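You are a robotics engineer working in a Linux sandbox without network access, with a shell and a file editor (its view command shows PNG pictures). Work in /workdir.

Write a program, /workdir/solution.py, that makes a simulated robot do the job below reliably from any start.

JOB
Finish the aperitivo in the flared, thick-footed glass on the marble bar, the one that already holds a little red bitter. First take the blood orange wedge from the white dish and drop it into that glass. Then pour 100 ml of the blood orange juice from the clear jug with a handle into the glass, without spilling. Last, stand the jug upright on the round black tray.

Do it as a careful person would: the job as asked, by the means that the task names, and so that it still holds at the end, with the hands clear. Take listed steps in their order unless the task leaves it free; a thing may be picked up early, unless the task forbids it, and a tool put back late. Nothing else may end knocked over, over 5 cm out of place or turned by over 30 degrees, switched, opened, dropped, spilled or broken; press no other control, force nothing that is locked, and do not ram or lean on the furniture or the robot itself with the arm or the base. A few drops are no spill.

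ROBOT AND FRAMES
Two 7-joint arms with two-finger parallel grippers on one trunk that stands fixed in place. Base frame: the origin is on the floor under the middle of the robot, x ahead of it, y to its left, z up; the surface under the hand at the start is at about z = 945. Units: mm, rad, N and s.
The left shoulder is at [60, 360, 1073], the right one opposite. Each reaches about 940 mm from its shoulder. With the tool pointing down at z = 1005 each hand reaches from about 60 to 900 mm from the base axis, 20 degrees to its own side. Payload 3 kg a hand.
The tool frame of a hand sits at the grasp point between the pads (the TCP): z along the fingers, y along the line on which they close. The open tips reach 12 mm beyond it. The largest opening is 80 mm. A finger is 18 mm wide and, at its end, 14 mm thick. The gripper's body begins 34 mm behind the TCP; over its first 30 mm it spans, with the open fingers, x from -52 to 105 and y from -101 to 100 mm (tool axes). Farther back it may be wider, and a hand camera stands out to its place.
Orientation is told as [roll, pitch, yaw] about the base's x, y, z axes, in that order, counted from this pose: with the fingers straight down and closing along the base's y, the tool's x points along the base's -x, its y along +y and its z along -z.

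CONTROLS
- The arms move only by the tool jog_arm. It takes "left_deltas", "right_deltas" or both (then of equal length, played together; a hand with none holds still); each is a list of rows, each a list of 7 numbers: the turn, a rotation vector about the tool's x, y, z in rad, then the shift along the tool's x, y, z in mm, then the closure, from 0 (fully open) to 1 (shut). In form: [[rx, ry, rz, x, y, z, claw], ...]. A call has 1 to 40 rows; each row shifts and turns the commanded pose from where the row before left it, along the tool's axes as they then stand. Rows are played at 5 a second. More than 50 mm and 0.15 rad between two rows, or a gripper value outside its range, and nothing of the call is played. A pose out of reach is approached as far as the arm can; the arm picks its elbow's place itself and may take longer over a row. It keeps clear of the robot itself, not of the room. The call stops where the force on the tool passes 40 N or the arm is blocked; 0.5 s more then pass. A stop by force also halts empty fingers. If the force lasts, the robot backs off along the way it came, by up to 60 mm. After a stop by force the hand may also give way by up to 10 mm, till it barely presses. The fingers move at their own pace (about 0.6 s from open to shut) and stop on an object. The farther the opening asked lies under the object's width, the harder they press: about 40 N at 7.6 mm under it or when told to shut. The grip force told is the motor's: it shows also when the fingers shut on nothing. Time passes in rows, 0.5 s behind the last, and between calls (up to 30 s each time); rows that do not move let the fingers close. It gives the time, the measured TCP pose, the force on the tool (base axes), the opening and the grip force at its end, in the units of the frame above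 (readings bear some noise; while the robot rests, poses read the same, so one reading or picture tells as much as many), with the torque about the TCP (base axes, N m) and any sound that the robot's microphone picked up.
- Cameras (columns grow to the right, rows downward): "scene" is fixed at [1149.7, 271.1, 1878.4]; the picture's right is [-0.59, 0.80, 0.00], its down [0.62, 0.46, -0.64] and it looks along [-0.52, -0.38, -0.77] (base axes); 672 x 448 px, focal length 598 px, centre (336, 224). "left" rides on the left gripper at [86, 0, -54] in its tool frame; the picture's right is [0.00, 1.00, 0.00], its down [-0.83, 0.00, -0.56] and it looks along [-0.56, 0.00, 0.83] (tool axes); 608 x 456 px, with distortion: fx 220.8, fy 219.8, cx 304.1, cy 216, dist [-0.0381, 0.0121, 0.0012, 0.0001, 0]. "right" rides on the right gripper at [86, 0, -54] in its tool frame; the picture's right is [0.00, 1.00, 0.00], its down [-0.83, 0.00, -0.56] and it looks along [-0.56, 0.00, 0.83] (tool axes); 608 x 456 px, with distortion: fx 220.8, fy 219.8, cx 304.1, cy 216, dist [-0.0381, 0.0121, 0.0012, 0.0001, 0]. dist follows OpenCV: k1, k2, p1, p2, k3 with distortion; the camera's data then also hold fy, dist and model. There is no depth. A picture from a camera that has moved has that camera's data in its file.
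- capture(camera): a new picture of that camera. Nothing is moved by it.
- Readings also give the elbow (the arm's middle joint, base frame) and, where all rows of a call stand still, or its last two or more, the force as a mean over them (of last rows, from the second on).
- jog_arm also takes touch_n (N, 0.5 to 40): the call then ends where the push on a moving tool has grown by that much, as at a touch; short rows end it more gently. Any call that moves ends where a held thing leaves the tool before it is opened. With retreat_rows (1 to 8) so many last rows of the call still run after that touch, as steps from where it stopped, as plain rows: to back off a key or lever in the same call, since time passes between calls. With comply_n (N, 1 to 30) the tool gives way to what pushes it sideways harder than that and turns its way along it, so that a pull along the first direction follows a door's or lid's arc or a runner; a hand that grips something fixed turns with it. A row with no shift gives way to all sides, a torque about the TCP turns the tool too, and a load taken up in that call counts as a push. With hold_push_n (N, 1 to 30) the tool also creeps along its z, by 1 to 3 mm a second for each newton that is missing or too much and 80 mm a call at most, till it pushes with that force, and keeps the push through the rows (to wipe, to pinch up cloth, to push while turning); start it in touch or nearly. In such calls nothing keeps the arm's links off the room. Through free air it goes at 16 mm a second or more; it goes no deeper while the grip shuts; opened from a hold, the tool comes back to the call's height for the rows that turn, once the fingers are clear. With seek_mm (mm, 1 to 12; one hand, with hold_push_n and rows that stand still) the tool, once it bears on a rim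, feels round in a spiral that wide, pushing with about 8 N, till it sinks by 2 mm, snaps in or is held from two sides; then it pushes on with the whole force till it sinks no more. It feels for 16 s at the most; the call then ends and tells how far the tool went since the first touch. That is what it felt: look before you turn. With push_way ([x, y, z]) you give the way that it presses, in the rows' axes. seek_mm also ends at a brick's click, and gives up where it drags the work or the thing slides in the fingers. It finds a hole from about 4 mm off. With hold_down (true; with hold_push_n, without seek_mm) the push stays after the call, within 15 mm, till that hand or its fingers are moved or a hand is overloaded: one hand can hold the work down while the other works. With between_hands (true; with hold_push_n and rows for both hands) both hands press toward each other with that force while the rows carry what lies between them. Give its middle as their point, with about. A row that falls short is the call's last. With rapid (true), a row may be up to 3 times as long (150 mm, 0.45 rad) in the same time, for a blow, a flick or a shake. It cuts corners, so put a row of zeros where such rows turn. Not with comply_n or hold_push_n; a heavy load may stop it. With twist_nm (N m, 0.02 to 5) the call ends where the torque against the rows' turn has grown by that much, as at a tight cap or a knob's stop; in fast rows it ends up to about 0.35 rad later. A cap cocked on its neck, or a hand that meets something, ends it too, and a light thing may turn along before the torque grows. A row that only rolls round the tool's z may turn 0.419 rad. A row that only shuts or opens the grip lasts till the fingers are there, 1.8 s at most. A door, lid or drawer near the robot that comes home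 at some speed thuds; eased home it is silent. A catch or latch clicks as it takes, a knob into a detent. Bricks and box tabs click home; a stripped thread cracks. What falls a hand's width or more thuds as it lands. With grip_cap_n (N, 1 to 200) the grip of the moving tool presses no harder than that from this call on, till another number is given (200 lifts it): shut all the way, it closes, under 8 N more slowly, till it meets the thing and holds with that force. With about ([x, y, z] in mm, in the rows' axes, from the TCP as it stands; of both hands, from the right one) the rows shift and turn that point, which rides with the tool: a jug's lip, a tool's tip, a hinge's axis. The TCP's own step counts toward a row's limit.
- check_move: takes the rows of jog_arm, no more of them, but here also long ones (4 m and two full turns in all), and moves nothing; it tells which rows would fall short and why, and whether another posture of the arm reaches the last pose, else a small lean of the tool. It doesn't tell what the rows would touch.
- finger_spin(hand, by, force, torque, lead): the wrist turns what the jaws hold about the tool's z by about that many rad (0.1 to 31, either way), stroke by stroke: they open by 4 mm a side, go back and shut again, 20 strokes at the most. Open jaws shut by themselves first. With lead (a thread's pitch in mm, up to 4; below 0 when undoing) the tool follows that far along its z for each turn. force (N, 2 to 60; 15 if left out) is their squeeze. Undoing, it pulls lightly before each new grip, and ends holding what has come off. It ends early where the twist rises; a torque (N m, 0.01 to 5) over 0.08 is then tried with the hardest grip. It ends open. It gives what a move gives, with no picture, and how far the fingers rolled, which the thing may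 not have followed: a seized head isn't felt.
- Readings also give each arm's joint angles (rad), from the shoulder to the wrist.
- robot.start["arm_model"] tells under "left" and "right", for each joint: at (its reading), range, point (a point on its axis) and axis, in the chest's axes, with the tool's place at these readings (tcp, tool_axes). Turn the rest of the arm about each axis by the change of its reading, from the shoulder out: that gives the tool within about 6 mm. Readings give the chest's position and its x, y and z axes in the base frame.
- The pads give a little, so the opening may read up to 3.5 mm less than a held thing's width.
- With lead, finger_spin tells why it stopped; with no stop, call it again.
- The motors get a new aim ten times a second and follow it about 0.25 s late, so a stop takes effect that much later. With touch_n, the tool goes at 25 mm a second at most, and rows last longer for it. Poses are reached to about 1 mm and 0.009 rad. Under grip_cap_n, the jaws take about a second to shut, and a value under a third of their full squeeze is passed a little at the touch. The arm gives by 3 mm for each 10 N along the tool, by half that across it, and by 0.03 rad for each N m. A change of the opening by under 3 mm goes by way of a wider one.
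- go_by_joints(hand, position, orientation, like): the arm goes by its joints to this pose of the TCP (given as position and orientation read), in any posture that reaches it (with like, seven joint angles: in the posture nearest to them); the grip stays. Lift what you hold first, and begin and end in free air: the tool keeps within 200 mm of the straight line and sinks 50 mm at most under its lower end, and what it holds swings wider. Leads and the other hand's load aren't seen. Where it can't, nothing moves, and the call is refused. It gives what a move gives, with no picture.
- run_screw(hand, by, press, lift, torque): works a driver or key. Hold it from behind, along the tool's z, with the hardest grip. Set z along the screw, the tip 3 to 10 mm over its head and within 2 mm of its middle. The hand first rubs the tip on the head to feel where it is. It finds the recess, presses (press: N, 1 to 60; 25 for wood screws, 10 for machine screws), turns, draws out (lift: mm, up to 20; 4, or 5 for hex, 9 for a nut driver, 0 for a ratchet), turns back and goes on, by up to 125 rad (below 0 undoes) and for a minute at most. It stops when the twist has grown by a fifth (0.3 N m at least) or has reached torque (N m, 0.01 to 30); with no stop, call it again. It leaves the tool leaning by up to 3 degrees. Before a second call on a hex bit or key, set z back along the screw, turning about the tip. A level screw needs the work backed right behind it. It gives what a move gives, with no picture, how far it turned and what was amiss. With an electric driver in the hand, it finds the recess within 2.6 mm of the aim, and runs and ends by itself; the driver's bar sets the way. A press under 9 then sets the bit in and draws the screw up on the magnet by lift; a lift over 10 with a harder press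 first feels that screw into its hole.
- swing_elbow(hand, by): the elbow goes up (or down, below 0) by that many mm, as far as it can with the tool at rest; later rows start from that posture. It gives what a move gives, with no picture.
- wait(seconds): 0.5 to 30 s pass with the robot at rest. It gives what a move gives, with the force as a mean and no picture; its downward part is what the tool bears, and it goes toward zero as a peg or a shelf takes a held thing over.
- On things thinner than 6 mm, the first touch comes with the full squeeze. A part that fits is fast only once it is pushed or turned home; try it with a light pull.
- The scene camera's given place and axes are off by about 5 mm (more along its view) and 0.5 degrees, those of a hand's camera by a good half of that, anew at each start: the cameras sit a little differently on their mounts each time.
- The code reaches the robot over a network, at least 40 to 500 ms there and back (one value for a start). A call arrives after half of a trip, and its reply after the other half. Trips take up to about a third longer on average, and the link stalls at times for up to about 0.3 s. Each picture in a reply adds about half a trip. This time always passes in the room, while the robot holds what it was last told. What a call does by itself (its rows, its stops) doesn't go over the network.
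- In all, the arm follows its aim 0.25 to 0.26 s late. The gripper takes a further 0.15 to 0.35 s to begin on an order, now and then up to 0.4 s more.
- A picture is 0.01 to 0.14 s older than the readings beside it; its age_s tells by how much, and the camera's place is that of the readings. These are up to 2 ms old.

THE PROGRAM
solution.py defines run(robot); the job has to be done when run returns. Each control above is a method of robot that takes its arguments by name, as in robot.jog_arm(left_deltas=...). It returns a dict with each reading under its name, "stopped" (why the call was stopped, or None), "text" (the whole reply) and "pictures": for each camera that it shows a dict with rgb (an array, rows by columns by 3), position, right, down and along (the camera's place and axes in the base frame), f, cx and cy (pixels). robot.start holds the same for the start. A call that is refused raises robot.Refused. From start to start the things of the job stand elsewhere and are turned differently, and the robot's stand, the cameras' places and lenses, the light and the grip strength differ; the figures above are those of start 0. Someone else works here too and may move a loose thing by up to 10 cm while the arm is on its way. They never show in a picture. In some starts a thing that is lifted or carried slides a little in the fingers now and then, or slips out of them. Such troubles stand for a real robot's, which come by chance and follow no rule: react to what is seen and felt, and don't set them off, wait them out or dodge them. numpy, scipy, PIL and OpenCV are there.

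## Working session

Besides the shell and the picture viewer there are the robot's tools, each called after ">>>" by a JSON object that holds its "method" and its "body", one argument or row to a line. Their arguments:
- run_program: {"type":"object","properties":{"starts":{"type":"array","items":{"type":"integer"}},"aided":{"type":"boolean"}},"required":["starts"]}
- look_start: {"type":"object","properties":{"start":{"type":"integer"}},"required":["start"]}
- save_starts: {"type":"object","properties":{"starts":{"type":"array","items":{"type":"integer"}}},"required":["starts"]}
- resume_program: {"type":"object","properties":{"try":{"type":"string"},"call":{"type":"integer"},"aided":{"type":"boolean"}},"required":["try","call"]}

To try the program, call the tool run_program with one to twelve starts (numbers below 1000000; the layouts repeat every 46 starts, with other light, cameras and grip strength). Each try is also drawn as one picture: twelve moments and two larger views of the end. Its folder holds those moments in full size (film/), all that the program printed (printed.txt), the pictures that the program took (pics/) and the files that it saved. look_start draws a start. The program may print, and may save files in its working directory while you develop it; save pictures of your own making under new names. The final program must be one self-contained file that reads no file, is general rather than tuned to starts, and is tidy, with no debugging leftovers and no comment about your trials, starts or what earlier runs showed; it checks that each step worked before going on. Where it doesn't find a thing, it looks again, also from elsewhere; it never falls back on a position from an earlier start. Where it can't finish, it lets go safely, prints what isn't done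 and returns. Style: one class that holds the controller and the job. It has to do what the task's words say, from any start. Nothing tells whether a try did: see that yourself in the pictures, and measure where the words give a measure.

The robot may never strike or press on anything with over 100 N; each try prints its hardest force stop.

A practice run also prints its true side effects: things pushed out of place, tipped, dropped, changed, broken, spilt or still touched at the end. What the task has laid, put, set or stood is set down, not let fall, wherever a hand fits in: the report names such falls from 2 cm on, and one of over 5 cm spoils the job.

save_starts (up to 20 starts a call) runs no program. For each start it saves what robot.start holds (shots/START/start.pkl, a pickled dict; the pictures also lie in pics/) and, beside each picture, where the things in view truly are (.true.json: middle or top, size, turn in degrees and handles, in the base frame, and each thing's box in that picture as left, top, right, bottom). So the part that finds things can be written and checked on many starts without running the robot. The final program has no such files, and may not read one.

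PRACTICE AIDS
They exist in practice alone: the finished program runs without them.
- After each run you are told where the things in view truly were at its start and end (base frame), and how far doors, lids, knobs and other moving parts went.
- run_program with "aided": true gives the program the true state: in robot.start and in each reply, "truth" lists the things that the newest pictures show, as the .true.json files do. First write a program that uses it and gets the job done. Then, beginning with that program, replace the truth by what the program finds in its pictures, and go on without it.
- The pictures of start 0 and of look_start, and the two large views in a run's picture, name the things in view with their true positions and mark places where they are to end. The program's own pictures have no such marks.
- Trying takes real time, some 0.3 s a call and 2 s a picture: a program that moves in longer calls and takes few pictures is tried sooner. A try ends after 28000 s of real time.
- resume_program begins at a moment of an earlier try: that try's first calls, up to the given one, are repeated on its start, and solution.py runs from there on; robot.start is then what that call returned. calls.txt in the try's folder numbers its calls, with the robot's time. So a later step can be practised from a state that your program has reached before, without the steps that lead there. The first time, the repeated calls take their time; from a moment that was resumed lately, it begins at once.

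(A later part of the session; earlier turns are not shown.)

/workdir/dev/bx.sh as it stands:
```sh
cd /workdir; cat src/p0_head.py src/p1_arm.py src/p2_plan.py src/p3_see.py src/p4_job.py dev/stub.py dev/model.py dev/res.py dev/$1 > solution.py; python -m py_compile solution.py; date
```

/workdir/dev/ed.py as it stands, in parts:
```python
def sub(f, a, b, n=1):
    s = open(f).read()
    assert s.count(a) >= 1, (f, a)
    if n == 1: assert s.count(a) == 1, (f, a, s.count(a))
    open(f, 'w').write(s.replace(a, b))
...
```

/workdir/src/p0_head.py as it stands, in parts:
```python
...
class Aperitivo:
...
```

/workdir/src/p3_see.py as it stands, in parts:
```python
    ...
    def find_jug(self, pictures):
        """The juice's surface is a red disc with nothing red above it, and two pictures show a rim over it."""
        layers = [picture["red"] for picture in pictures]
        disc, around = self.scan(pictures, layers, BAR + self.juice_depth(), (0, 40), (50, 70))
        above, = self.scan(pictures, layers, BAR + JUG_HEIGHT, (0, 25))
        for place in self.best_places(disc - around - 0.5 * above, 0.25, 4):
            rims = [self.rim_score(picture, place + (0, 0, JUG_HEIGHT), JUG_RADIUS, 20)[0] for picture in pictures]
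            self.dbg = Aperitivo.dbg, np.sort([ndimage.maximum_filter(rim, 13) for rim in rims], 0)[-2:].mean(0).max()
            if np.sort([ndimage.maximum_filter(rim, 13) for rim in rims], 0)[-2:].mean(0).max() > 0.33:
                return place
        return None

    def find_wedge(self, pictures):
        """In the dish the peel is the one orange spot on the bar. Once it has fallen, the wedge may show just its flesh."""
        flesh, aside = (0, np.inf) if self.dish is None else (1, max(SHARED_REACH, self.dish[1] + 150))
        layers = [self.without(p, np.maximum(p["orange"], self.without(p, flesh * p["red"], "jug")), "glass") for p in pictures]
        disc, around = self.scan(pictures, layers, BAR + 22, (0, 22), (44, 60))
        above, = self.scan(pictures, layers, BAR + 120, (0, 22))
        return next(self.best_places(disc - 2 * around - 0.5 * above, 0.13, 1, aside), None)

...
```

```bash
cd /workdir; cat src/p4_job.py
```

```text
    # ------------------------------------------------------------------ looking

    def park(self, hand):
        """Takes an empty hand up and then to its own side, where its camera overlooks the bar."""
        pose = shift(350, np.sign(self.shoulder[hand][1]) * 450, 1400) @ turn(1, np.pi)
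        if np.linalg.norm(gap(self.aim[hand], pose)[0]) < 10:
            return
        if self.aim[hand][2, 3] < BAR + 230:
            self.jog(hand, [shift(z=BAR + 240 - self.aim[hand][2, 3]) @ self.aim[hand]])
        self.travel(hand, pose, np.array([-0.3, -0.6, 0, 1.75, 0, 2.0, -0.3]))
        if self.claw[hand]:
            self.grip(hand, 80)

    def view(self, hands, target, views, rings=None, screens=()):
        """Brings a camera to bear on a target; returns its hand, or None if there is no way."""
        rings = self.obstacles() if rings is None else rings
        for hand, posture, pose in self.plan_views(hands, np.asarray(target, float), views, rings, screens):
            with contextlib.suppress(self.robot.Refused):
                self.travel(hand, pose, posture)
                return hand
        return None

    def watch(self, target, poses):
        """Brings the free hand's camera to bear on a target, clear of the other arm as it goes through poses."""
        hand, other = self.holder, HANDS[self.holder == "right"]
        joints = [self.joints(hand)[None]]
        for leg in zip([self.aim[hand], *poses], poses):
            joints.append(self.rehearse(hand, joints[-1], leg, [])[0])
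        centres, radii = self.bulk(hand, np.vstack(joints), self.jug_load(self.hold))
        rings = [np.c_[balls[:, :2], 0 * radii, radii + 25, balls[:, 2] + radii + 25] for balls in centres]
        outward = -np.sign(self.shoulder[other][1])
        views = [(outward * swing, elevation, distance)
                 for elevation, distance in ((55, 270), (60, 350), (50, 420), (60, 480), (45, 540), (45, 640))
                 for swing in (45, 60, 30, 15, 0)]
        screens = carry(poses[-1] @ np.linalg.inv(self.hold), [(0, 0, z) for z in (50, 100, 150)])
        self.view([other], target, views, np.vstack([self.obstacles("jug"), *rings]), screens)

    def survey(self):
        """Finds the things on the bar. While one is missing, the hands look again from elsewhere."""
        for hand in HANDS:
            self.park(hand)
        pictures = [self.capture(camera) for camera in ("scene", *HANDS)]
        for x, y in ((660, 120), (560, 330), (760, -40)):
            for hand in HANDS:
                self.view([hand], (x, np.sign(self.shoulder[hand][1]) * y, BAR), [(0, up, 470) for up in (85, 75, 65)])
                pictures.append(self.capture(hand))
                self.park(hand)
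            tray, jug = self.find_tray(pictures), self.find_jug(pictures)
            if tray is None or jug is None:
                continue
            self.tray = tray
            self.jug = shift(*jug[:2], self.floor_at(jug))
            glass = self.find_glass(pictures)
            if glass is not None:
                self.glass = glass
                return pictures
        raise RuntimeError("the tray, the jug or the glass is not to be seen")

    def see_glass(self, camera):
        """Tells whether the glass is seen. A hand's camera updates its place; the scene's can only confirm it."""
        glass = self.locate_glass([self.capture(camera)], self.glass, 120)
        if glass is not None:
            self.glass = glass
            return True
        glass = self.locate_glass([self.capture("scene")], self.glass, 120)
        return glass is not None and np.linalg.norm(glass - self.glass) < 25

    def see_jug(self):
        """Measures the jug from above till two views agree.

        The camera is turned between them, so its own error, which turns with it, can be told from the jug's place."""
        hands, last = HANDS, None
        for swings in ((60, 45, 20, 0), (-120, -90, -60, -30, 0)) * 3:
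            views = [(swing, elevation, 200) for elevation in (90, 80) for swing in swings]
            hand = self.view(hands, self.jug[:3, 3] + (0, 0, JUG_HEIGHT), views)
            if hand is None:
                continue
            hands, picture = [hand], self.capture(hand)
            jug, facing = self.locate_jug(picture, self.jug[:3, 3], 130), complex(*picture["right"][:2])
            if jug is None:
                continue
            if last is not None:
                way, spin = gap(last[0], jug)
                turned = facing - last[1]
                error = complex(*way[:2]) * turned.conjugate() / (abs(turned) ** 2 + 0.045)
                if np.linalg.norm(way) < 3 + 10 * abs(turned) and abs(spin[2]) < 5 * DEG:
                    off = error * (facing + last[1]) / 2
                    self.jug = shift(*way / 2 - (off.real, off.imag, 0)) @ last[0] @ turn(2, spin[2] / 2)
                    self.dbg = abs(error), self.jug
                    return self.park(hand)
            last = (jug, facing) if np.linalg.norm(gap(self.jug, jug)[0]) < 25 else None
            self.jug = jug
        raise RuntimeError("the jug is not to be made out from above")

    def see_tray(self, cameras):
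        """Updates the tray's place from its rim; tells whether the pictures show it."""
        fits = [self.rim_score(self.capture(camera), (*self.tray[:2], TRAY_RIM), TRAY_RADIUS - 3, 120) for camera in cameras]
        score, tray = peak(sum(ndimage.maximum_filter(score, 9) + 0.1 * score for score, _ in fits), fits[0][1])
        self.dbg = score, tray, [peak(*fit) for fit in fits]
        if score > 0.45:
            self.tray = tray
        return score > 0.45

    # ------------------------------------------------------------------ the wedge

    def take_wedge(self):
        hand, posture, grip = self.plan_wedge()
        self.grip(hand, 58)
        self.travel(hand, self.aloft(hand, shift(z=100) @ self.wedge @ grip, 100), posture)
        for height in (100, 35):
            aimed = self.wedge
            self.move(hand, [shift(z=height) @ aimed @ grip], mm=20)
            picture = self.capture(hand)
            score, dish = peak(*self.rim_score(picture, (*self.dish[:2], DISH_RIM), DISH_RADIUS, 40))
            if score > 0.5:
                self.dish = dish
            wedge = self.locate_wedge(picture, aimed[:3, 3])
            if wedge is None or np.linalg.norm(gap(aimed, wedge)[0]) > 0.3 * height:
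                raise RuntimeError("the wedge is no longer where it was")
            self.wedge = wedge @ turn(2, np.pi * (wedge[:3, 0] @ aimed[:3, 0] < 0))
        pick = self.wedge @ grip
        self.move(hand, [shift(z=30) @ pick])
        self.settle(hand)
        if self.jog(hand, [pick], mm=3, touch_n=3):
            if self.aim[hand][2, 3] > pick[2, 3] + 18:
                raise RuntimeError("the fingers met something above the wedge")
            self.move(hand, [shift(z=1.5) @ self.aim[hand]])
        pick = self.aim[hand]
        self.way_back[hand] = [self.aloft(hand, shift(z=100) @ pick, 100), shift(z=100) @ pick, shift(z=20) @ pick, pick]
        self.grip(hand, 0, 20)
        self.move(hand, [shift(z=30) @ pick], mm=10)
        self.check_wedge(hand)
        self.move(hand, self.way_back[hand][1::-1], mm=20)
        return hand

    def check_wedge(self, hand):
        if not 12 < self.opening(hand) < 48:
            raise RuntimeError("the wedge is not in the fingers")

    def wedge_is_in_glass(self):
        for swing in (0, 50, -50):
            hand = self.view(HANDS[::-1], self.glass, [(swing, 80, 200), (swing / 2, 70, 200), (0, 60, 200)])
            if hand is not None:
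                found = self.see_glass(hand) and self.peel_in_glass(self.capture(hand))
                self.park(hand)
                if found:
                    return True
        return False

    def garnish(self):
        pictures = self.survey()
        place = self.find_wedge(pictures)
        wedges = [self.locate_wedge(picture, place) for picture in pictures[-2:] if place is not None]
        wedges = [wedge for wedge in wedges if wedge is not None and np.linalg.norm(wedge[:2, 3] - place[:2]) < 30]
        if place is None or (self.dish is not None and not wedges):
            if self.wedge_is_in_glass():
                return
            raise RuntimeError("the wedge is not to be seen")
        if self.dish is None:
            self.dish = place
        self.wedge = shift(*place[:2], self.floor_at(place) + 13.5) @ turn(2, bearing(wedges[-1][:2, 0]) if wedges else 0)
        hand = self.take_wedge()
        way = self.plan_drop(hand, self.joints(hand)[None], self.aim[hand])[1]
        if way is None:
            raise RuntimeError("the glass is out of reach")
        planned = self.glass
        for k, pose in enumerate(way):
            for _ in range(3):
                aimed = self.glass
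                self.move(hand, [shift(*(aimed - planned)[:2]) @ pose], mm=20, rad=0.08)
                self.check_wedge(hand)
                if k < 2 and not self.see_glass(hand):
                    raise RuntimeError("the glass is no longer where it was")
                if np.linalg.norm(self.glass - aimed) < 15:
                    break
        self.grip(hand, 50)
        self.way_back[hand] = []
        self.move(hand, [shift(z=40) @ self.aim[hand]], mm=20)
        self.grip(hand, 80)
        dropped_in = self.peel_in_glass(self.capture(hand))
        self.move(hand, [shift(*(self.glass - planned)[:2]) @ way[0]])
        self.park(hand)
        if not dropped_in and not self.wedge_is_in_glass():
            raise RuntimeError("the wedge has not landed in the glass")

    # ------------------------------------------------------------------ the jug

    def shift_jug(self, plan):
        """Carries the jug by its rim to where its handle can be taken."""
        _, hand, posture, way = plan
        self.grip(hand, 40)
        self.travel(hand, way[0], posture)
        self.move(hand, [way[1]], mm=25)
        score, rim = peak(*self.rim_score(self.capture(hand), self.jug[:3, 3] + (0, 0, JUG_HEIGHT - 1), JUG_RADIUS, 30))
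        if score < 0.35 or np.linalg.norm(rim[:2] - self.jug[:2, 3]) > 12:
            raise RuntimeError("the jug is no longer where it was")
        self.move(hand, [way[2]], mm=10, touch_n=6)
        self.grip(hand, 0)
        if not 1 < self.opening(hand) < 9:
            raise RuntimeError("the jug's rim is not in the fingers")
        self.move(hand, [way[3]], mm=4)
        try:
            self.move(hand, way[4:-3], mm=12, rad=0.1)
        finally:
            self.jog(hand, [shift(z=way[-3][2, 3] - 3 - self.aim[hand][2, 3]) @ self.aim[hand]], mm=3, touch_n=7)
            self.jug = self.aim[hand] @ np.linalg.inv(way[2]) @ self.jug
            self.jug = shift(*self.jug[:2, 3], BAR) @ turn(2, bearing(self.jug[:2, 0]))
        self.grip(hand, 40)
        self.move(hand, [way[-2]], mm=15)
        self.move(hand, [way[-1]])
        self.park(hand)

    def take_jug(self, pour):
        """Hooks a finger through the handle, grips its top bar and lifts the jug."""
        for enough in (0.35, 0.22, 0.15, 0.1):
            self.see_jug()
            hand, side, posture, shifting = self.plan_jug(pour, enough)
            if not shifting:
                break
            self.shift_jug(shifting)
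        else:
            raise RuntimeError("the jug can't be brought to where its handle is in reach")
        grip = self.hook(side)
        way = self.way_in(self.jug @ grip)
        self.grip(hand, 38)
        self.travel(hand, way[0], posture)
        self.move(hand, way[1:2], mm=10, touch_n=8)
        self.settle(hand)
        if not self.jug_is_in_place(self.capture(hand)):
            raise RuntimeError("the jug is no longer where it was")
        aside = shift((0, -3, 3)[self.attempt % 3])
        self.move(hand, [way[1] @ aside, way[2] @ aside], mm=10, touch_n=4)
        self.jog(hand, way[3:], mm=2, touch_n=3)
        self.grip(hand, 0)
        if not 9 < self.opening(hand) < 16:
            raise RuntimeError("the handle is not in the fingers")
        self.holder, self.hold, self.lift = hand, np.linalg.inv(self.jug) @ self.aim[hand], self.way_up(self.jug)
        self.felt, self.doubt = self.opening(hand), SAG_UNFELT
        _, *roll, high = (pose @ self.hold for pose in self.lift)
        self.move(hand, roll, mm=8, rad=0.04)
        self.move(hand, [high], mm=10)
        self.feel_hold()

    def swing_hold(self, degrees):
        """Takes the jug to hang that much farther forward in the fingers."""
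        self.hold = shift(-HOOK_OUT, 0, TOP_BAR) @ turn(1, -degrees * DEG) @ shift(HOOK_OUT, 0, -TOP_BAR) @ self.hold

    def feel_hold(self):
        """A changed opening tells that the handle has slid, which lets the jug swing toward the tilt at which it hangs."""
        hand = self.holder
        if not 9 < self.opening(hand) < 16:
            raise RuntimeError("the handle has slipped off the pads")
        if abs(self.opening(hand) - self.felt) > 0.45:
            print("The jug has slid in the fingers.")
            tilt = np.arccos((self.aim[hand] @ np.linalg.inv(self.hold))[2, 2]) / DEG
            self.swing_hold(0.6 * (HANGING - tilt))
            self.felt, self.doubt = self.opening(hand), SAG_AFTER_SLIDE

    def lower_jug(self, way_up):
        """Lowers the carried jug till its front edge meets something; tells whether that is the footing of this way."""
        hand, on_edge = self.holder, shift(z=-ROLL_LIFTS[-1]) @ way_up[-2]
        touching = on_edge @ self.hold
        touched = (self.jog(hand, [shift(z=35) @ touching], mm=12)
                   or self.jog(hand, [shift(z=-15) @ touching], mm=2, touch_n=4))
        self.dbg = touched, (self.aim[hand] - touching)[2, 3]
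        if not touched or (self.aim[hand] - touching)[2, 3] > 12 + self.doubt:
            return False
        self.hold = np.linalg.inv(on_edge) @ self.aim[hand]
        return True

    def release_jug(self, way_up):
        """Rolls the jug upright from its front edge, sets it down and draws the fingers out of the handle."""
        hand = self.holder
        standing, *roll, _ = (pose @ self.hold for pose in way_up)
        roll = [pose for pose in roll[::-1] if pose[2, 3] < self.aim[hand][2, 3] + 8]
        self.jog(hand, [*roll, shift(z=3) @ standing], mm=8, rad=0.04)
        self.jog(hand, [shift(z=-8) @ standing], mm=2, touch_n=6)
        self.jog(hand, [shift(z=-1) @ self.aim[hand]])
        self.grip(hand, 38)
        self.jug, self.holder = way_up[0], None
        way = self.way_in(self.aim[hand])[::-1]
        self.move(hand, way[1:3], mm=10)
        self.move(hand, way[3:])
        self.park(hand)

    def put_jug_back(self):
        hand = self.holder
        *_, on_edge, high = (pose @ self.hold for pose in self.lift)
        if self.aim[hand][2, 3] > on_edge[2, 3] + 10:
            self.move(hand, [shift(z=(high - self.aim[hand])[2, 3]) @ self.aim[hand], high], mm=14, rad=0.06)
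            self.lower_jug(self.lift)
        self.release_jug(self.lift)

    @staticmethod
    def outflow(tilts, brim):
        """The weight of juice that runs over the lip during rows at these tilts, if it is level with it at brim."""
        run, tilt = 0.0, tilts[0]
        for aim in np.interp(np.arange(0, len(tilts), 0.1), np.arange(len(tilts)), tilts):
            tilt += 0.2 * (aim - tilt)
            run += 0.016 * max(PER_DEGREE * (tilt - brim) - run, 0) ** 2
        return run

    @staticmethod
    def dash(top, rows):
        """Tilts, in degrees, for one brisk and even run of juice, cut off sharply: a trickle would cling to the jug."""
        start = top - 0.32 * rows
        legs = np.linspace(HANGING, start, 7), np.linspace(start, top, rows + 1), np.linspace(top, HANGING, 6)
        return np.concatenate([leg[1:] for leg in legs])

    def tip(self, heading, tilts, mm=40, rad=0.12):
        self.move(self.holder, [self.tipped(heading, tilt) @ self.hold for tilt in tilts], mm, rad)

    def weigh_jug(self, heading):
        """The mean of two long readings that agree, each at a pose of its own: a millilitre weighs less than the noise."""
        weights = []
        for tilt in HANGING - np.arange(6):
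            self.tip(heading, [tilt, tilt, tilt])
            self.state = self.robot.wait(seconds=25)
            weight = -self.state[self.holder + "_mean force"][2]
            for earlier in weights:
                if abs(weight - earlier) < 0.1 and weight > 5:
                    return (weight + earlier) / 2
            weights.append(weight)
        raise RuntimeError("the hand does not bear the jug's weight steadily")

    def dose(self, heading, other):
        """Pours in ever smaller dashes and weighs the jug after each, which also tells how it hangs in the fingers."""
        weight = self.weigh_jug(heading)
        self.full = self.full or weight
        self.poured = self.full - weight
        for _ in range(12):
            missing, aimed = DOSE - self.poured, self.glass
            if missing < 0.055:
                return
            if self.see_glass(other) and np.linalg.norm(self.glass - aimed) > 20:
                raise RuntimeError("the glass has been moved")
            self.tip(heading, [HANGING], 12, 0.04)
            self.feel_hold()
            amount = missing if missing < 0.3 else min(0.45, 0.68 * missing)
            rows, brim = max(4, round((amount - 0.07) / 0.05)), BRIM + self.poured / PER_DEGREE
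            top = brentq(lambda top: self.outflow(self.dash(top, rows), brim - self.doubt) - amount, HANGING, 90)
            tilts = self.dash(top, rows)
            self.tip(heading, tilts)
            run = self.full - self.weigh_jug(heading) - self.poured
            found = brentq(lambda brim: self.outflow(tilts, brim) - max(run, 0.01), 0, top)
            self.swing_hold(brim - found)
            self.poured, self.doubt = self.poured + run, 0.0
            self.dbg = dict(amount=amount, rows=rows, top=top, run=run, sag=brim - found)
            print(f"{100 * self.poured / DOSE:.0f} ml are poured.")
        if DOSE - self.poured > 0.1:
            raise RuntimeError("too little juice has run")

    def pour(self):
        if self.attempt:
            self.survey()
        self.take_jug(True)
        hand, other = self.holder, HANDS[self.holder == "right"]
        plans = self.plan_pour(hand, self.joints(hand)[None], self.aim[hand], self.hold)
        if not plans:
            raise RuntimeError("the glass is out of reach")
        heading, planned = max(plans, key=lambda plan: plan[2].max())[0], self.glass
        high, *tilts = (pose @ self.hold for pose in self.way_to_glass(heading))
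        self.move(hand, [high], mm=14, rad=0.06)
        self.watch(self.glass, [tilts[0], tilts[-1], tilts[1]])
        seen = self.see_glass(other)
        if not seen:
            self.jog(hand, [shift(-140 * np.cos(heading), -140 * np.sin(heading)) @ high], mm=14)
            seen = self.see_glass(other)
            self.move(hand, [high], mm=14)
        if not seen or np.linalg.norm(self.glass - planned) > 30:
            raise RuntimeError("the glass is no longer where it was")
        self.feel_hold()
        try:
            self.tip(heading, [CARRIED], 14, 0.06)
            self.feel_hold()
            self.tip(heading, [HANGING], 12, 0.04)
            self.dose(heading, other)
        finally:
            self.jog(hand, [pose @ self.hold for pose in self.way_to_glass(heading)[1::-1]], 12, 0.05)
        self.park(other)

    def stand_on_tray(self):
        hand, other = self.holder, HANDS[self.holder == "right"]
        for _ in range(4):
            if not self.see_tray(("scene", *HANDS)):
                self.watch(self.tray, [self.aim[hand]])
                seen = self.see_tray(("scene", *HANDS))
                self.park(other)
                if not seen:
                    raise RuntimeError("the tray is no longer where it was")
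            planned = self.tray
            (_, way), _ = self.plan_landing(hand, self.joints(hand)[None], self.aim[hand], self.hold)
            if way is None:
                raise RuntimeError("the tray is out of reach")
            self.move(hand, [way[-1] @ self.hold], mm=14, rad=0.06)
            self.feel_hold()
            if self.see_tray(("scene", *HANDS)) and np.linalg.norm((self.tray - planned)[:2]) < 25 and self.lower_jug(way):
                return self.release_jug(way)
            self.move(hand, [way[-1] @ self.hold], mm=12)
        raise RuntimeError("the jug finds no footing on the tray")

    def jug_is_on_tray(self):
        """The survey finds the juice's surface only at the height that it has in the upright jug."""
        self.survey()
        return np.linalg.norm(self.jug[:2, 3] - self.tray[:2]) < TRAY_RADIUS - JUG_RADIUS - 10

    def shelve(self):
        if not self.holder:
            if self.jug_is_on_tray():
                return
            self.take_jug(False)
        self.stand_on_tray()
        if not self.jug_is_on_tray():
            raise RuntimeError("the jug does not stand on the tray")

    # ------------------------------------------------------------------ the job

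    def let_go(self):
        """Sets what is held back where it was taken, and takes both hands clear."""
        for hand in sorted(HANDS, key=self.claw.get):
            if hand == self.holder:
                self.put_jug_back()
            way, self.way_back[hand] = self.way_back[hand], []
            if way and self.opening(hand) > 5:
                self.move(hand, [shift(z=max(0, way[0][2, 3] - self.aim[hand][2, 3])) @ self.aim[hand], *way[:-1]], 14, 0.06)
                self.jog(hand, way[-1:], mm=2, touch_n=5)
            if self.claw[hand] == 1:
                self.grip(hand, min(self.opening(hand) + 26, 80))
            if self.aim[hand][2, 3] < BAR + 200:
                self.jog(hand, [self.aim[hand] @ shift(z=-55)], mm=10, touch_n=10)
            self.park(hand)

    def carry_out(self, step):
        """Tries a step a few times, each time from a safe state; tells whether it is done."""
        for self.attempt in range(6):
            try:
                step()
                return True
            except (RuntimeError, self.robot.Refused) as trouble:
                print(f"Set back: {trouble}.")
            for _ in range(3):
                try:
                    self.let_go()
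                    break
                except (RuntimeError, self.robot.Refused) as trouble:
                    print(f"The hands are not clear: {trouble}.")
            else:
                break
        return False

    def work(self):
        steps = {"the wedge into the glass": self.garnish, "100 ml of juice into the glass": self.pour,
                 "the jug onto the tray": self.shelve}
        for name, step in list(steps.items()):
            if not self.carry_out(step):
                print("Not done:", "; ".join(steps) + ".")
                return
            del steps[name]
        print("The aperitivo is finished.")


def run(robot):
    Aperitivo(robot).work()
```

```bash
cd /workdir; cat dev/x3.py; sed -n 118,162p src/p1_arm.py; cat dev/ed.py; ls runs
```

```text
class Faulty(Dev):
    """Beliefs are thrown off once each, as if the thing had been moved; the wedge is let fall once."""
    def setup(self):
        self.rng = np.random.default_rng(int(abs(self.robot.start['left_position'][0]) * 10))
        self.faults = set(self.rng.choice(['wedge', 'glass1', 'fall'], 1)) | set(self.rng.choice(['jug', 'rim', 'glass2', 'glass3', 'tray', 'tray2'], 2, replace=False))
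        print('faults', sorted(map(str, self.faults)))
        return self
    def off(self, name):
        if name not in self.faults: return None
        self.faults.discard(name); a = self.rng.uniform(0, 6.28); r = self.rng.uniform(50, 100)
        v = np.array([r * np.cos(a), r * np.sin(a), 0])
        if name.startswith('glass'): v[0] = -abs(v[0]) * 0.5
        print('FAULT', name, v.round()); return v
    def plan_wedge(self):
        v = self.off('wedge')
        if v is not None: self.wedge = shift(*v) @ self.wedge
        v = self.off('glass1')
        if v is not None: self.glass = self.glass + v
        return Dev.plan_wedge(self)
    def check_wedge(self, hand):
        if self.aim[hand][0, 3] > 700 and self.aim[hand][2, 3] > 1130 and self.off('fall') is not None:
            c = self.claw[hand]; self.grip(hand, 60); self.grip(hand, 0, 20)
        return Dev.check_wedge(self, hand)
    def plan_jug(self, pour, enough):
        plan = Dev.plan_jug(self, pour, enough)
        v = self.off('rim' if plan[3] else 'jug')
        if v is not None:
            self.jug = shift(*v) @ self.jug; plan = Dev.plan_jug(self, pour, enough)
        return plan
    def take_jug(self, pour):
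        Dev.take_jug(self, pour)
        v = self.off('glass2')
        if v is not None: self.glass = self.glass + v
    def stand_on_tray(self):
        v = self.off('tray')
        if v is not None: self.tray = self.tray + v
        return Dev.stand_on_tray(self)
    def plan_landing(self, hand, *a):
        v = self.off('tray2') if self.holder and self.poured > 0.8 else None
        if v is not None:
            self.tray = self.tray + v; r = Dev.plan_landing(self, hand, *a); self.planned_off = v
            return r
        return Dev.plan_landing(self, hand, *a)
    def see_glass(self, camera):
        if self.holder and self.poured > 0.1 and self.off('glass3') is not None:
            self.glass = self.glass + (0, 40, 0); return True
        return Dev.see_glass(self, camera)


def run(robot):
    Faulty(robot).setup().work()
        return self.state[hand + "_opening"]

    def jog(self, hand, poses, mm=40.0, rad=0.12, **options):
        """Moves through the poses; returns why the arm stopped early, or None."""
        steps = [self.aim[hand]] + in_steps([self.aim[hand], *poses], mm, rad)
        rows = []
        for a, b in zip(steps, steps[1:]):
            way, spin = gap(a, b)
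            rows.append([*(spin @ a[:3, :3]).tolist(), *(way @ a[:3, :3]).tolist(), self.claw[hand]])
        for first in range(0, len(rows), 40):
            self.state = self.robot.jog_arm(**{hand + "_deltas": rows[first:first + 40]}, **options)
            self.aim[hand] = steps[min(first + 40, len(rows))]
            way, spin = gap(self.aim[hand], self.measured(hand))
            if self.state["stopped"] or np.linalg.norm(way) > 10 or np.linalg.norm(spin) > 0.06:
                self.aim[hand] = self.measured(hand)
                return self.state["stopped"] or "the arm fell short"
        return None

    def move(self, hand, poses, mm=40.0, rad=0.12, **options):
        stop = self.jog(hand, poses, mm, rad, **options)
        if stop:
            raise RuntimeError(stop)

    def settle(self, hand):
        """Takes out what the free tool is off its aim."""
        goal, self.aim[hand] = self.aim[hand], self.measured(hand)
        self.move(hand, [goal])

    def grip(self, hand, opening, force=200):
        self.claw[hand] = 1 - opening / 80
        return self.jog(hand, [self.aim[hand]] * 3, grip_cap_n=force)

    def travel(self, hand, pose, posture):
        """Goes through free air to a pose, in the posture given. The search for a way gets a second try."""
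        with warnings.catch_warnings():
            warnings.simplefilter("ignore")
            angles = Rotation.from_matrix(pose[:3, :3] @ TOOL_DOWN).as_euler("xyz")
        order = dict(hand=hand, position=pose[:3, 3].tolist(), orientation=angles.tolist(), like=posture.tolist())
        try:
            self.state = self.robot.go_by_joints(**order)
        except self.robot.Refused:
            self.state = self.robot.go_by_joints(**order)
        self.aim[hand] = self.measured(hand)
        if self.state["stopped"]:
            raise RuntimeError(self.state["stopped"])
def sub(f, a, b, n=1):
    s = open(f).read()
    assert s.count(a) >= 1, (f, a)
    if n == 1: assert s.count(a) == 1, (f, a, s.count(a))
    open(f, 'w').write(s.replace(a, b))
def between(f, a, z, b):
    s = open(f).read(); i = s.index(a); j = s.index(z, i)
    open(f, 'w').write(s[:i] + b + s[j:])
H, A, P, S, J = ('/workdir/src/' + f for f in ('p0_head.py', 'p1_arm.py', 'p2_plan.py', 'p3_see.py', 'p4_job.py'))
D = '/workdir/dev/stub.py'
004_start0
005_start0
006_start0
007_start0
008_start1
008_start10
008_start11
008_start12
008_start2
008_start3
008_start4
008_start5
008_start6
008_start7
008_start8
008_start9
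009_start1
009_start12
009_start2
010_start2
011_start12
012_start12
013_start12
014_start12
015_start12
016_start0
017_start0
018_start0
018_start1
018_start2
018_start3
018_start4
018_start5
019_start0
019_start1
019_start10
019_start11
019_start2
019_start3
019_start4
019_start5
019_start6
019_start7
019_start8
019_start9
020_start12
020_start13
020_start14
020_start15
020_start16
020_start17
020_start18
020_start19
020_start20
020_start21
020_start22
020_start23
021_start12
021_start13
021_start16
021_start18
021_start2
021_start24
021_start36
021_start4
021_start44
021_start6
021_start7
021_start9
022_start46
022_start47
022_start49
022_start51
022_start52
022_start54
022_start55
022_start56
022_start59
022_start70
022_start82
022_start90
023_start90
024_start90
025_start90
026_start36
026_start44
026_start47
026_start49
026_start59
026_start90
027_start47
028_start0
028_start1
028_start2
028_start20
028_start25
028_start31
028_start33
028_start5
028_start6
028_start7
```

```bash
cd /workdir/dev; python - <<'E'
from ed import *
sub(S, 'above, 0.13, 1, aside), None)', 'above, 0.13 + 0.06 * flesh, 1, aside), None)')
sub(S, '''            self.dbg = Aperitivo.dbg, np.sort([ndimage.maximum_filter(rim, 13) for rim in rims], 0)[-2:].mean(0).max()
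''', '')
E
cd /workdir; sh dev/bx.sh x3.py; cat dev/s3.py | head -40
```

```text
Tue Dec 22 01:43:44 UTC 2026
from s1 import *
def sv():
    for run in sorted(glob.glob('/workdir/runs/02[68]_*')):
        txt=open(run+'/log.txt').read();fs={int(re.findall(r'/c(\d+)_',n)[0]):n for n in glob.glob(run+'/c*.pkl')}
        for k in [int(m) for m in re.findall(r'#(\d+) find_tray',txt)][:3]:
            ds=[pickle.load(open(fs[j],'rb')) for j in range(k-4,k+1)]
            if 'dist' in ds[0]['pic']: continue
            yield run[14:],k,[develop(d['pic']) for d in ds],ds[-1]
for run,k,P,d in sv():
    a=mk();a.poured=d['me']['poured'];a.tray=a.find_tray(P);j=a.find_jug(P);a.jug=shift(*j);a.glass=a.find_glass(P)
    w=d['truth']['blood orange wedge']['centre'];a.dish=np.array(w) if d['me']['dish'] is None else d['me']['dish']
    bp=a.best_places
    def spy(score,least,count=1,aside=np.inf):
        out=[(p[:2],round(float(Aperitivo.dbg),2)) for p in bp(score,-1,2,aside)];print(run,k,w,out);return iter([])
    a.best_places=spy;a.find_wedge(P)
```

>>> {"method": "run_program", "body": {
  "starts": [1,25,33,6],
  "aided": true
}}

```text
start 1: the program ran to its end; ended at 681 s after 177 calls; force stops 1, the hardest at 40 N; side effects: none; picture: runs/029_start1/film.png
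truly, at the start (base frame, mm): blood orange wedge middle [627.0, 265.0, 966.0], turned -90.0 degrees; rocks glass middle [888.0, 21.0, 1014.0], turned -118.0 degrees; juice jug middle [473.0, 82.0, 1020.0], turned 58.0 degrees; round tray middle [563.0, -376.0, 957.0], turned 93.0 degrees; garnish dish middle [610.0, 265.0, 957.0], turned -90.0 degrees; jigger middle [530.0, 465.0, 986.0], turned -90.0 degrees
truly, at the end (base frame, mm): blood orange wedge middle [881.0, 35.0, 1011.0], turned 59.0 degrees; rocks glass middle [888.0, 21.0, 1014.0], turned -118.0 degrees; juice jug middle [552.0, -353.0, 1024.0], turned -17.0 degrees; round tray middle [563.0, -376.0, 957.0], turned 93.0 degrees
faults ['fall', 'rim', 'tray']
FAULT fall [-25. -46.   0.]
Set back: the wedge is not in the fingers.
Set back: the wedge is not in the fingers.
20 ml are poured.
49 ml are poured.
81 ml are poured.
91 ml are poured.
101 ml are poured.
FAULT tray [-1. 56.  0.]
The jug has slid in the fingers.
The aperitivo is finished.

start 25: the program ran to its end; ended at 628 s after 183 calls; force stops 0; side effects: none; picture: runs/029_start25/film.png
truly, at the start (base frame, mm): blood orange wedge middle [577.0, 78.0, 966.0], turned -90.0 degrees; rocks glass middle [838.0, 71.0, 1014.0], turned -118.0 degrees; juice jug middle [541.0, -111.0, 1020.0], turned -140.0 degrees; round tray middle [421.0, -421.0, 957.0], turned -91.0 degrees; jigger middle [480.0, 278.0, 986.0], turned -90.0 degrees; garnish dish middle [560.0, 78.0, 957.0], turned -90.0 degrees
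truly, at the end (base frame, mm): rocks glass middle [838.0, 71.0, 1014.0], turned -118.0 degrees; juice jug middle [412.0, -402.0, 1024.0], turned -38.0 degrees; round tray middle [421.0, -421.0, 957.0], turned -91.0 degrees
faults ['fall', 'rim', 'tray']
FAULT fall [ 14. -78.   0.]
Set back: the wedge is not in the fingers.
FAULT rim [-36. -44.   0.]
Set back: the jug is no longer where it was.
21 ml are poured.
59 ml are poured.
91 ml are poured.
103 ml are poured.
FAULT tray [ 85. -31.   0.]
The aperitivo is finished.

start 33: the program ran to its end; ended at 563 s after 141 calls; force stops 0; side effects: none; picture: runs/029_start33/film.png
truly, at the start (base frame, mm): blood orange wedge middle [626.0, 295.0, 966.0], turned -90.0 degrees; rocks glass middle [888.0, 71.0, 1014.0], turned -118.0 degrees; juice jug middle [711.0, -8.0, 1020.0], turned -8.0 degrees; round tray middle [522.0, -395.0, 957.0], turned 155.0 degrees; garnish dish middle [610.0, 295.0, 957.0], turned -90.0 degrees
truly, at the end (base frame, mm): rocks glass middle [888.0, 71.0, 1014.0], turned -118.0 degrees; juice jug middle [491.0, -347.0, 1024.0], turned -39.0 degrees; round tray middle [522.0, -395.0, 957.0], turned 155.0 degrees
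faults ['glass1', 'jug', 'rim']
FAULT glass1 [-48.  -3.   0.]
FAULT jug [-43.  57.   0.]
Set back: the jug is no longer where it was.
18 ml are poured.
64 ml are poured.
81 ml are poured.
108 ml are poured.
The aperitivo is finished.

start 6: the program ran to its end; ended at 190 s after 75 calls; force stops 0; side effects: none; picture: runs/029_start6/film.png
truly, at the start (base frame, mm): blood orange wedge middle [668.0, 210.0, 966.0], turned -90.0 degrees; rocks glass middle [888.0, 21.0, 1014.0], turned -118.0 degrees; juice jug middle [661.0, -79.0, 1020.0], turned -105.0 degrees; round tray middle [477.0, -423.0, 957.0], turned -130.0 degrees; garnish dish middle [652.0, 210.0, 957.0], turned -90.0 degrees; jigger middle [572.0, 410.0, 986.0], turned -90.0 degrees
truly, at the end (base frame, mm): blood orange wedge middle [827.0, -141.0, 967.0], turned 155.0 degrees; rocks glass middle [888.0, 21.0, 1014.0], turned -118.0 degrees; juice jug middle [661.0, -79.0, 1020.0], turned -105.0 degrees; round tray middle [477.0, -423.0, 957.0], turned -130.0 degrees
faults ['fall', 'glass3', 'jug']
FAULT fall [73. -5.  0.]
Set back: the wedge is not in the fingers.
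Set back: no arm can bring the wedge to the glass.
Set back: no arm can bring the wedge to the glass.
Set back: no arm can bring the wedge to the glass.
Set back: no arm can bring the wedge to the glass.
Set back: no arm can bring the wedge to the glass.
Not done: the wedge into the glass; 100 ml of juice into the glass; the jug onto the tray.
```

```bash
cd /workdir; cat runs/029_start1/log.txt | cut -c1-220; cat runs/029_start33/log.txt | cut -c1-220 | tail -45
```

```text
faults ['fall', 'rim', 'tray']
26 #5 find_tray [ 564. -372.  945.] | 0.90 
26 #5 find_jug [480. 100. 945.] | 0.75 
26 #5 locate_glass [ 884.   22. 1072.] | (1.08, [ 884.   22. 1072.]) 
26 #5 find_glass [ 884.   22. 1072.] | (1.08, [ 884.   22. 1072.]) 
26 #5 find_wedge [624. 264. 945.] | 0.45 
26 #5 locate_wedge <[625.4 258.3 958.5] 87.2> | ((72.36, 25.23), 86.37, 1338) 
26 #5 locate_wedge <[628.5 262.5 958.5] 89.8> | ((27.00, 65.00), 0.00, 1171) 
26 #5 plan_wedge (left, [-0.3  0.   0.4  1.8 -0.   1.3 -1.4], <[0. 0. 0.] -0.0>) | 0.45 
35 #6 locate_wedge <[625.9 271.6 963.5] 92.9> | ((25.04, 66.17), 2.82, 1119) 
37 #7 locate_wedge <[626.1 272.9 963.5] 93.0> | ((23.51, 73.24), 4.09, 1169) 
46 #7 check_wedge None | None 29.8
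FAULT fall [-25. -46.   0.]
Set back: the wedge is not in the fingers.
70 #7 let_go None | None 
93 #12 find_tray [ 564. -372.  945.] | 0.90 
93 #12 find_jug [480. 100. 945.] | 0.74 
93 #12 locate_glass [ 886.   23. 1072.] | (1.24, [ 886.   23. 1072.]) 
93 #12 find_glass [ 886.   23. 1072.] | (1.24, [ 886.   23. 1072.]) 
93 #12 find_wedge [ 788. -136.  945.] | 0.66 
93 #12 locate_wedge <[ 789.3 -134.7  958.5] 86.6> | ((62.13, 30.86), 86.19, 1527) 
93 #12 locate_wedge <[ 793.  -123.   958.5] 91.3> | ((68.00, 32.00), 90.00, 1745) 
93 #12 plan_wedge (right, [ 0.1  0.2  0.2  1.6 -0.   1.4 -1.3], <[0. 0. 0.] 180.0>) | 0.42 
101 #13 locate_wedge <[ 799.  -143.5  958.5] 85.1> | ((65.45, 26.93), 85.10, 1363) 
104 #14 locate_wedge <[ 799.9 -148.4  958.5] 83.6> | ((67.74, 23.10), 82.23, 1109) 
111 STOP right stopped in row 1 (right hand): the force on the tool passed its limit at 40 N (the reading <[ 799.9 -149.8  957.2] -96.6> goal <[ 799.9 -148.4  958.5] -96.4>
Set back: the wedge is not in the fingers.
120 STOP right the arm fell short <[ 799.5 -147.6 1096.9] -96.7> goal <[ 799.9 -148.4 1185. ] -96.4>
125 #14 let_go None | None 
148 #19 find_tray [ 564. -372.  945.] | 0.90 
148 #19 find_jug [480. 100. 945.] | 0.74 
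148 #19 locate_glass [ 887.   24. 1072.] | (1.22, [ 887.   24. 1072.]) 
148 #19 find_glass [ 887.   24. 1072.] | (1.22, [ 887.   24. 1072.]) 
148 #19 find_wedge [ 788. -136.  945.] | 0.66 
148 #19 locate_wedge <[ 790.9 -134.6  958.5] 87.0> | ((62.18, 30.75), 86.88, 1529) 
148 #19 locate_wedge <[ 795.5 -123.5  958.5] 92.2> | ((68.07, 31.92), 87.27, 1771) 
148 #19 plan_wedge (right, [ 0.5  0.2 -0.2  1.6  0.   1.4 -1.3], <[0. 0. 0.] 180.0>) | 0.42 
157 #20 locate_wedge <[ 800.6 -143.4  958.5] 85.8> | ((65.43, 26.94), 85.49, 1366) 
159 #21 locate_wedge <[ 801.6 -148.7  958.5] 84.7> | ((68.59, 22.79), 82.76, 1112) 
169 #21 check_wedge None | None 29.0
179 #21 check_wedge None | None 28.0
179 #22 locate_glass [ 885.   21. 1072.] | (1.28, [ 885.   21. 1072.]) 
182 #22 check_wedge None | None 28.0
182 #23 locate_glass [ 887.   22. 1072.] | (1.21, [ 887.   22. 1072.]) 
184 #23 check_wedge None | None 28.0
188 #24 peel_in_glass True | 371.57 
200 #25 locate_jug <[485.   99.5 945. ] 58.0> | (0.98, 0.86) 
205 #26 locate_jug <[484. 104. 945.] 58.5> | (1.01, 1.08) 
209 #26 see_jug None | (2.35, <[485.1 101.9 945. ] 58.2>) 
209 #26 plan_jug (right, -1, [-0.9  0.9  1.6  1.9  0.8  1.3 -0.2], None) | 0.55 
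225 #27 jug_is_in_place True | (0.15, [ 1 -1  2]) 
241 #27 feel_hold None | None 11.8
241 #27 take_jug None | None 11.8
252 #27 watch None | None 11.8
     truth off [-1  0 -2] tilt -0.0 yaw -6
252 #28 locate_glass [ 891.   23. 1072.] | (1.04, [ 891.   23. 1072.]) 11.8
252 #28 feel_hold None | None 11.8
254 #28 feel_hold None | None 11.8
310 #28 weigh_jug 8.46 | None 11.8
     truth off [-1  2 -1] tilt -0.2 yaw -6
310 #29 locate_glass [ 891.   24. 1072.] | (0.51, [ 891.   24. 1072.]) 11.8
312 #29 feel_hold None | None 11.8
371 #29 weigh_jug 8.26 | None 11.8
20 ml are poured.
     truth off [0 5 0] tilt -1.0 yaw -14
   dash amount=0.45 rows=8 top=60.68 run=0.20 sag=0.13
371 #30 locate_glass None | (0.49, [ 892.   22. 1072.]) 11.8
     truth off [0 5 0] tilt -1.0 yaw -14
371 #31 locate_glass [ 884.   22. 1072.] | (1.03, [ 884.   22. 1072.]) 11.8
373 #31 feel_hold None | None 11.8
432 #31 weigh_jug 7.96 | None 11.8
49 ml are poured.
     truth off [-1  4 -1] tilt 0.1 yaw -14
   dash amount=0.45 rows=8 top=64.11 run=0.29 sag=-1.21
432 #32 locate_glass [ 892.   23. 1072.] | (0.50, [ 892.   23. 1072.]) 11.8
434 #32 feel_hold None | None 11.8
493 #32 weigh_jug 7.64 | None 11.8
81 ml are poured.
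     truth off [-1  5 -1] tilt 0.3 yaw -14
   dash amount=0.35 rows=6 top=65.30 run=0.32 sag=-0.23
493 #33 locate_glass [ 892.   24. 1072.] | (0.53, [ 892.   24. 1072.]) 11.8
495 #33 feel_hold None | None 11.8
553 #33 weigh_jug 7.54 | None 11.8
91 ml are poured.
     truth off [-1  6 -1] tilt 0.2 yaw -21
   dash amount=0.19 rows=4 top=66.09 run=0.10 sag=-1.11
553 #34 locate_glass None | (0.49, [ 892.   24. 1072.]) 11.8
     truth off [-1  6 -1] tilt 0.2 yaw -21
553 #35 locate_glass [ 885.   22. 1072.] | (1.06, [ 885.   22. 1072.]) 11.8
555 #35 feel_hold None | None 11.8
614 #35 weigh_jug 7.44 | None 11.8
101 ml are poured.
   dash amount=0.09 rows=4 top=65.43 run=0.10 sag=0.22
FAULT tray [-1. 56.  0.]
     truth off [ 0  6 -1] tilt 0.1 yaw -19
     truth off [ 0  6 -1] tilt 0.1 yaw -19
     truth off [ 0  6 -1] tilt 0.1 yaw -19
620 #38 see_tray True | (1.45, [ 561.2 -371.3  969. ], ((0.93, [ 562.2 -372.3  969. ]), (0.00, [ 443.2 -436.3  969. ]), (0.38, [ 560.2 -371.3  969. ]))) 11.8
The jug has slid in the fingers.
630 #38 feel_hold None | None 11.7
     truth off [5 8 2] tilt -4.1 yaw -22
     truth off [5 8 2] tilt -4.1 yaw -22
     truth off [5 8 2] tilt -4.1 yaw -22
630 #41 see_tray True | (1.56, [ 561.2 -372.3  969. ], ((0.82, [ 561.2 -369.3  969. ]), (0.20, [ 559.2 -375.3  969. ]), (0.41, [ 561.2 -372.3  969. ]))) 11.7
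640 STOP right stopped in row 21 (right hand): the force on the tool changed by as much as was asked; the <[ 611.3 -374.1 1112.2] 153.8> goal <[ 610.6 -372.4 1101. ] 153.9>
640 #41 lower_jug True | (stopped in row 21 (right hand): the force on the tool changed by as mu, -3.79) 11.7
646 STOP right stopped in row 3 (right hand): the force on the tool changed by as much as was asked; the  <[ 506.5 -370.2 1081.5] 158.5> goal <[ 506.2 -371.7 1068.6] 158.6>
659 #41 release_jug None | None 
681 #46 find_tray [ 564. -372.  945.] | 0.85 
681 #46 find_jug [ 576. -360.  945.] | 0.45 
681 #46 locate_glass [ 885.   23. 1072.] | (1.71, [ 885.   23. 1072.]) 
681 #46 find_glass [ 885.   23. 1072.] | (1.71, [ 885.   23. 1072.]) 
The aperitivo is finished.
197 #23 feel_hold None | None 12.1
200 #23 feel_hold None | None 12.1
255 #23 weigh_jug 8.46 | None 12.1
     truth off [ 0 -3 -1] tilt -0.1 yaw 8
255 #24 locate_glass [ 887.5   68.2 1072. ] | (0.83, [ 887.5   68.2 1072. ]) 12.1
257 #24 feel_hold None | None 12.1
315 #24 weigh_jug 8.29 | None 12.1
18 ml are poured.
     truth off [-1 -3  0] tilt -0.0 yaw 8
   dash amount=0.45 rows=8 top=60.68 run=0.18 sag=-0.01
315 #25 locate_glass [ 887.5   68.2 1072. ] | (0.84, [ 887.5   68.2 1072. ]) 12.1
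317 #25 feel_hold None | None 12.1
375 #25 weigh_jug 7.83 | None 12.1
64 ml are poured.
     truth off [ 0 -3 -1] tilt -0.3 yaw 8
   dash amount=0.45 rows=8 top=64.02 run=0.46 sag=0.07
375 #26 locate_glass [ 887.5   68.2 1072. ] | (0.90, [ 887.5   68.2 1072. ]) 12.1
377 #26 feel_hold None | None 12.1
435 #26 weigh_jug 7.66 | None 12.1
81 ml are poured.
     truth off [ 0 -4 -1] tilt 0.7 yaw 12
   dash amount=0.24 rows=4 top=65.62 run=0.17 sag=-0.80
435 #27 locate_glass [ 887.5   67.2 1072. ] | (0.90, [ 887.5   67.2 1072. ]) 12.1
436 #27 feel_hold None | None 12.1
494 #27 weigh_jug 7.38 | None 12.1
108 ml are poured.
   dash amount=0.19 rows=4 top=66.09 run=0.27 sag=0.82
     truth off [ 1 -5 -1] tilt -1.0 yaw 13
     truth off [ 1 -5 -1] tilt -1.0 yaw 13
     truth off [ 1 -5 -1] tilt -1.0 yaw 13
500 #30 see_tray True | (1.92, [ 523. -391.  969.], ((0.60, [ 520. -385.  969.]), (0.95, [ 527. -399.  969.]), (0.29, [ 522. -405.  969.]))) 12.1
512 #30 feel_hold None | None 12.1
     truth off [ 0 -4 -1] tilt -0.7 yaw 13
     truth off [ 0 -4 -1] tilt -0.7 yaw 13
     truth off [ 0 -4 -1] tilt -0.7 yaw 13
512 #33 see_tray True | (1.68, [ 522. -392.  969.], ((0.59, [ 524. -377.  969.]), (0.72, [ 527. -397.  969.]), (0.38, [ 513. -403.  969.]))) 12.1
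522 STOP left stopped in row 22 (left hand): the force on the tool changed by as much as was asked; the  <[ 475.4 -333.  1111.4] 162.0> goal <[ 475.1 -333.3 1101. ] 162.0>
522 #33 lower_jug True | (stopped in row 22 (left hand): the force on the tool changed by as muc, -4.59) 12.1
528 STOP left stopped in row 3 (left hand): the force on the tool changed by as much as was asked; the c <[ 463.8 -323.4 1080.5] 156.2> goal <[ 464.9 -323.1 1067.5] 156.7>
540 #33 release_jug None | None 
563 #38 find_tray [ 524. -388.  945.] | 0.80 
563 #38 find_jug [ 512. -368.  945.] | 0.55 
563 #38 locate_glass [ 893.5   69.2 1072. ] | (1.60, [ 893.5   69.2 1072. ]) 
563 #38 find_glass [ 893.5   69.2 1072. ] | (1.60, [ 893.5   69.2 1072. ]) 
The aperitivo is finished.
```

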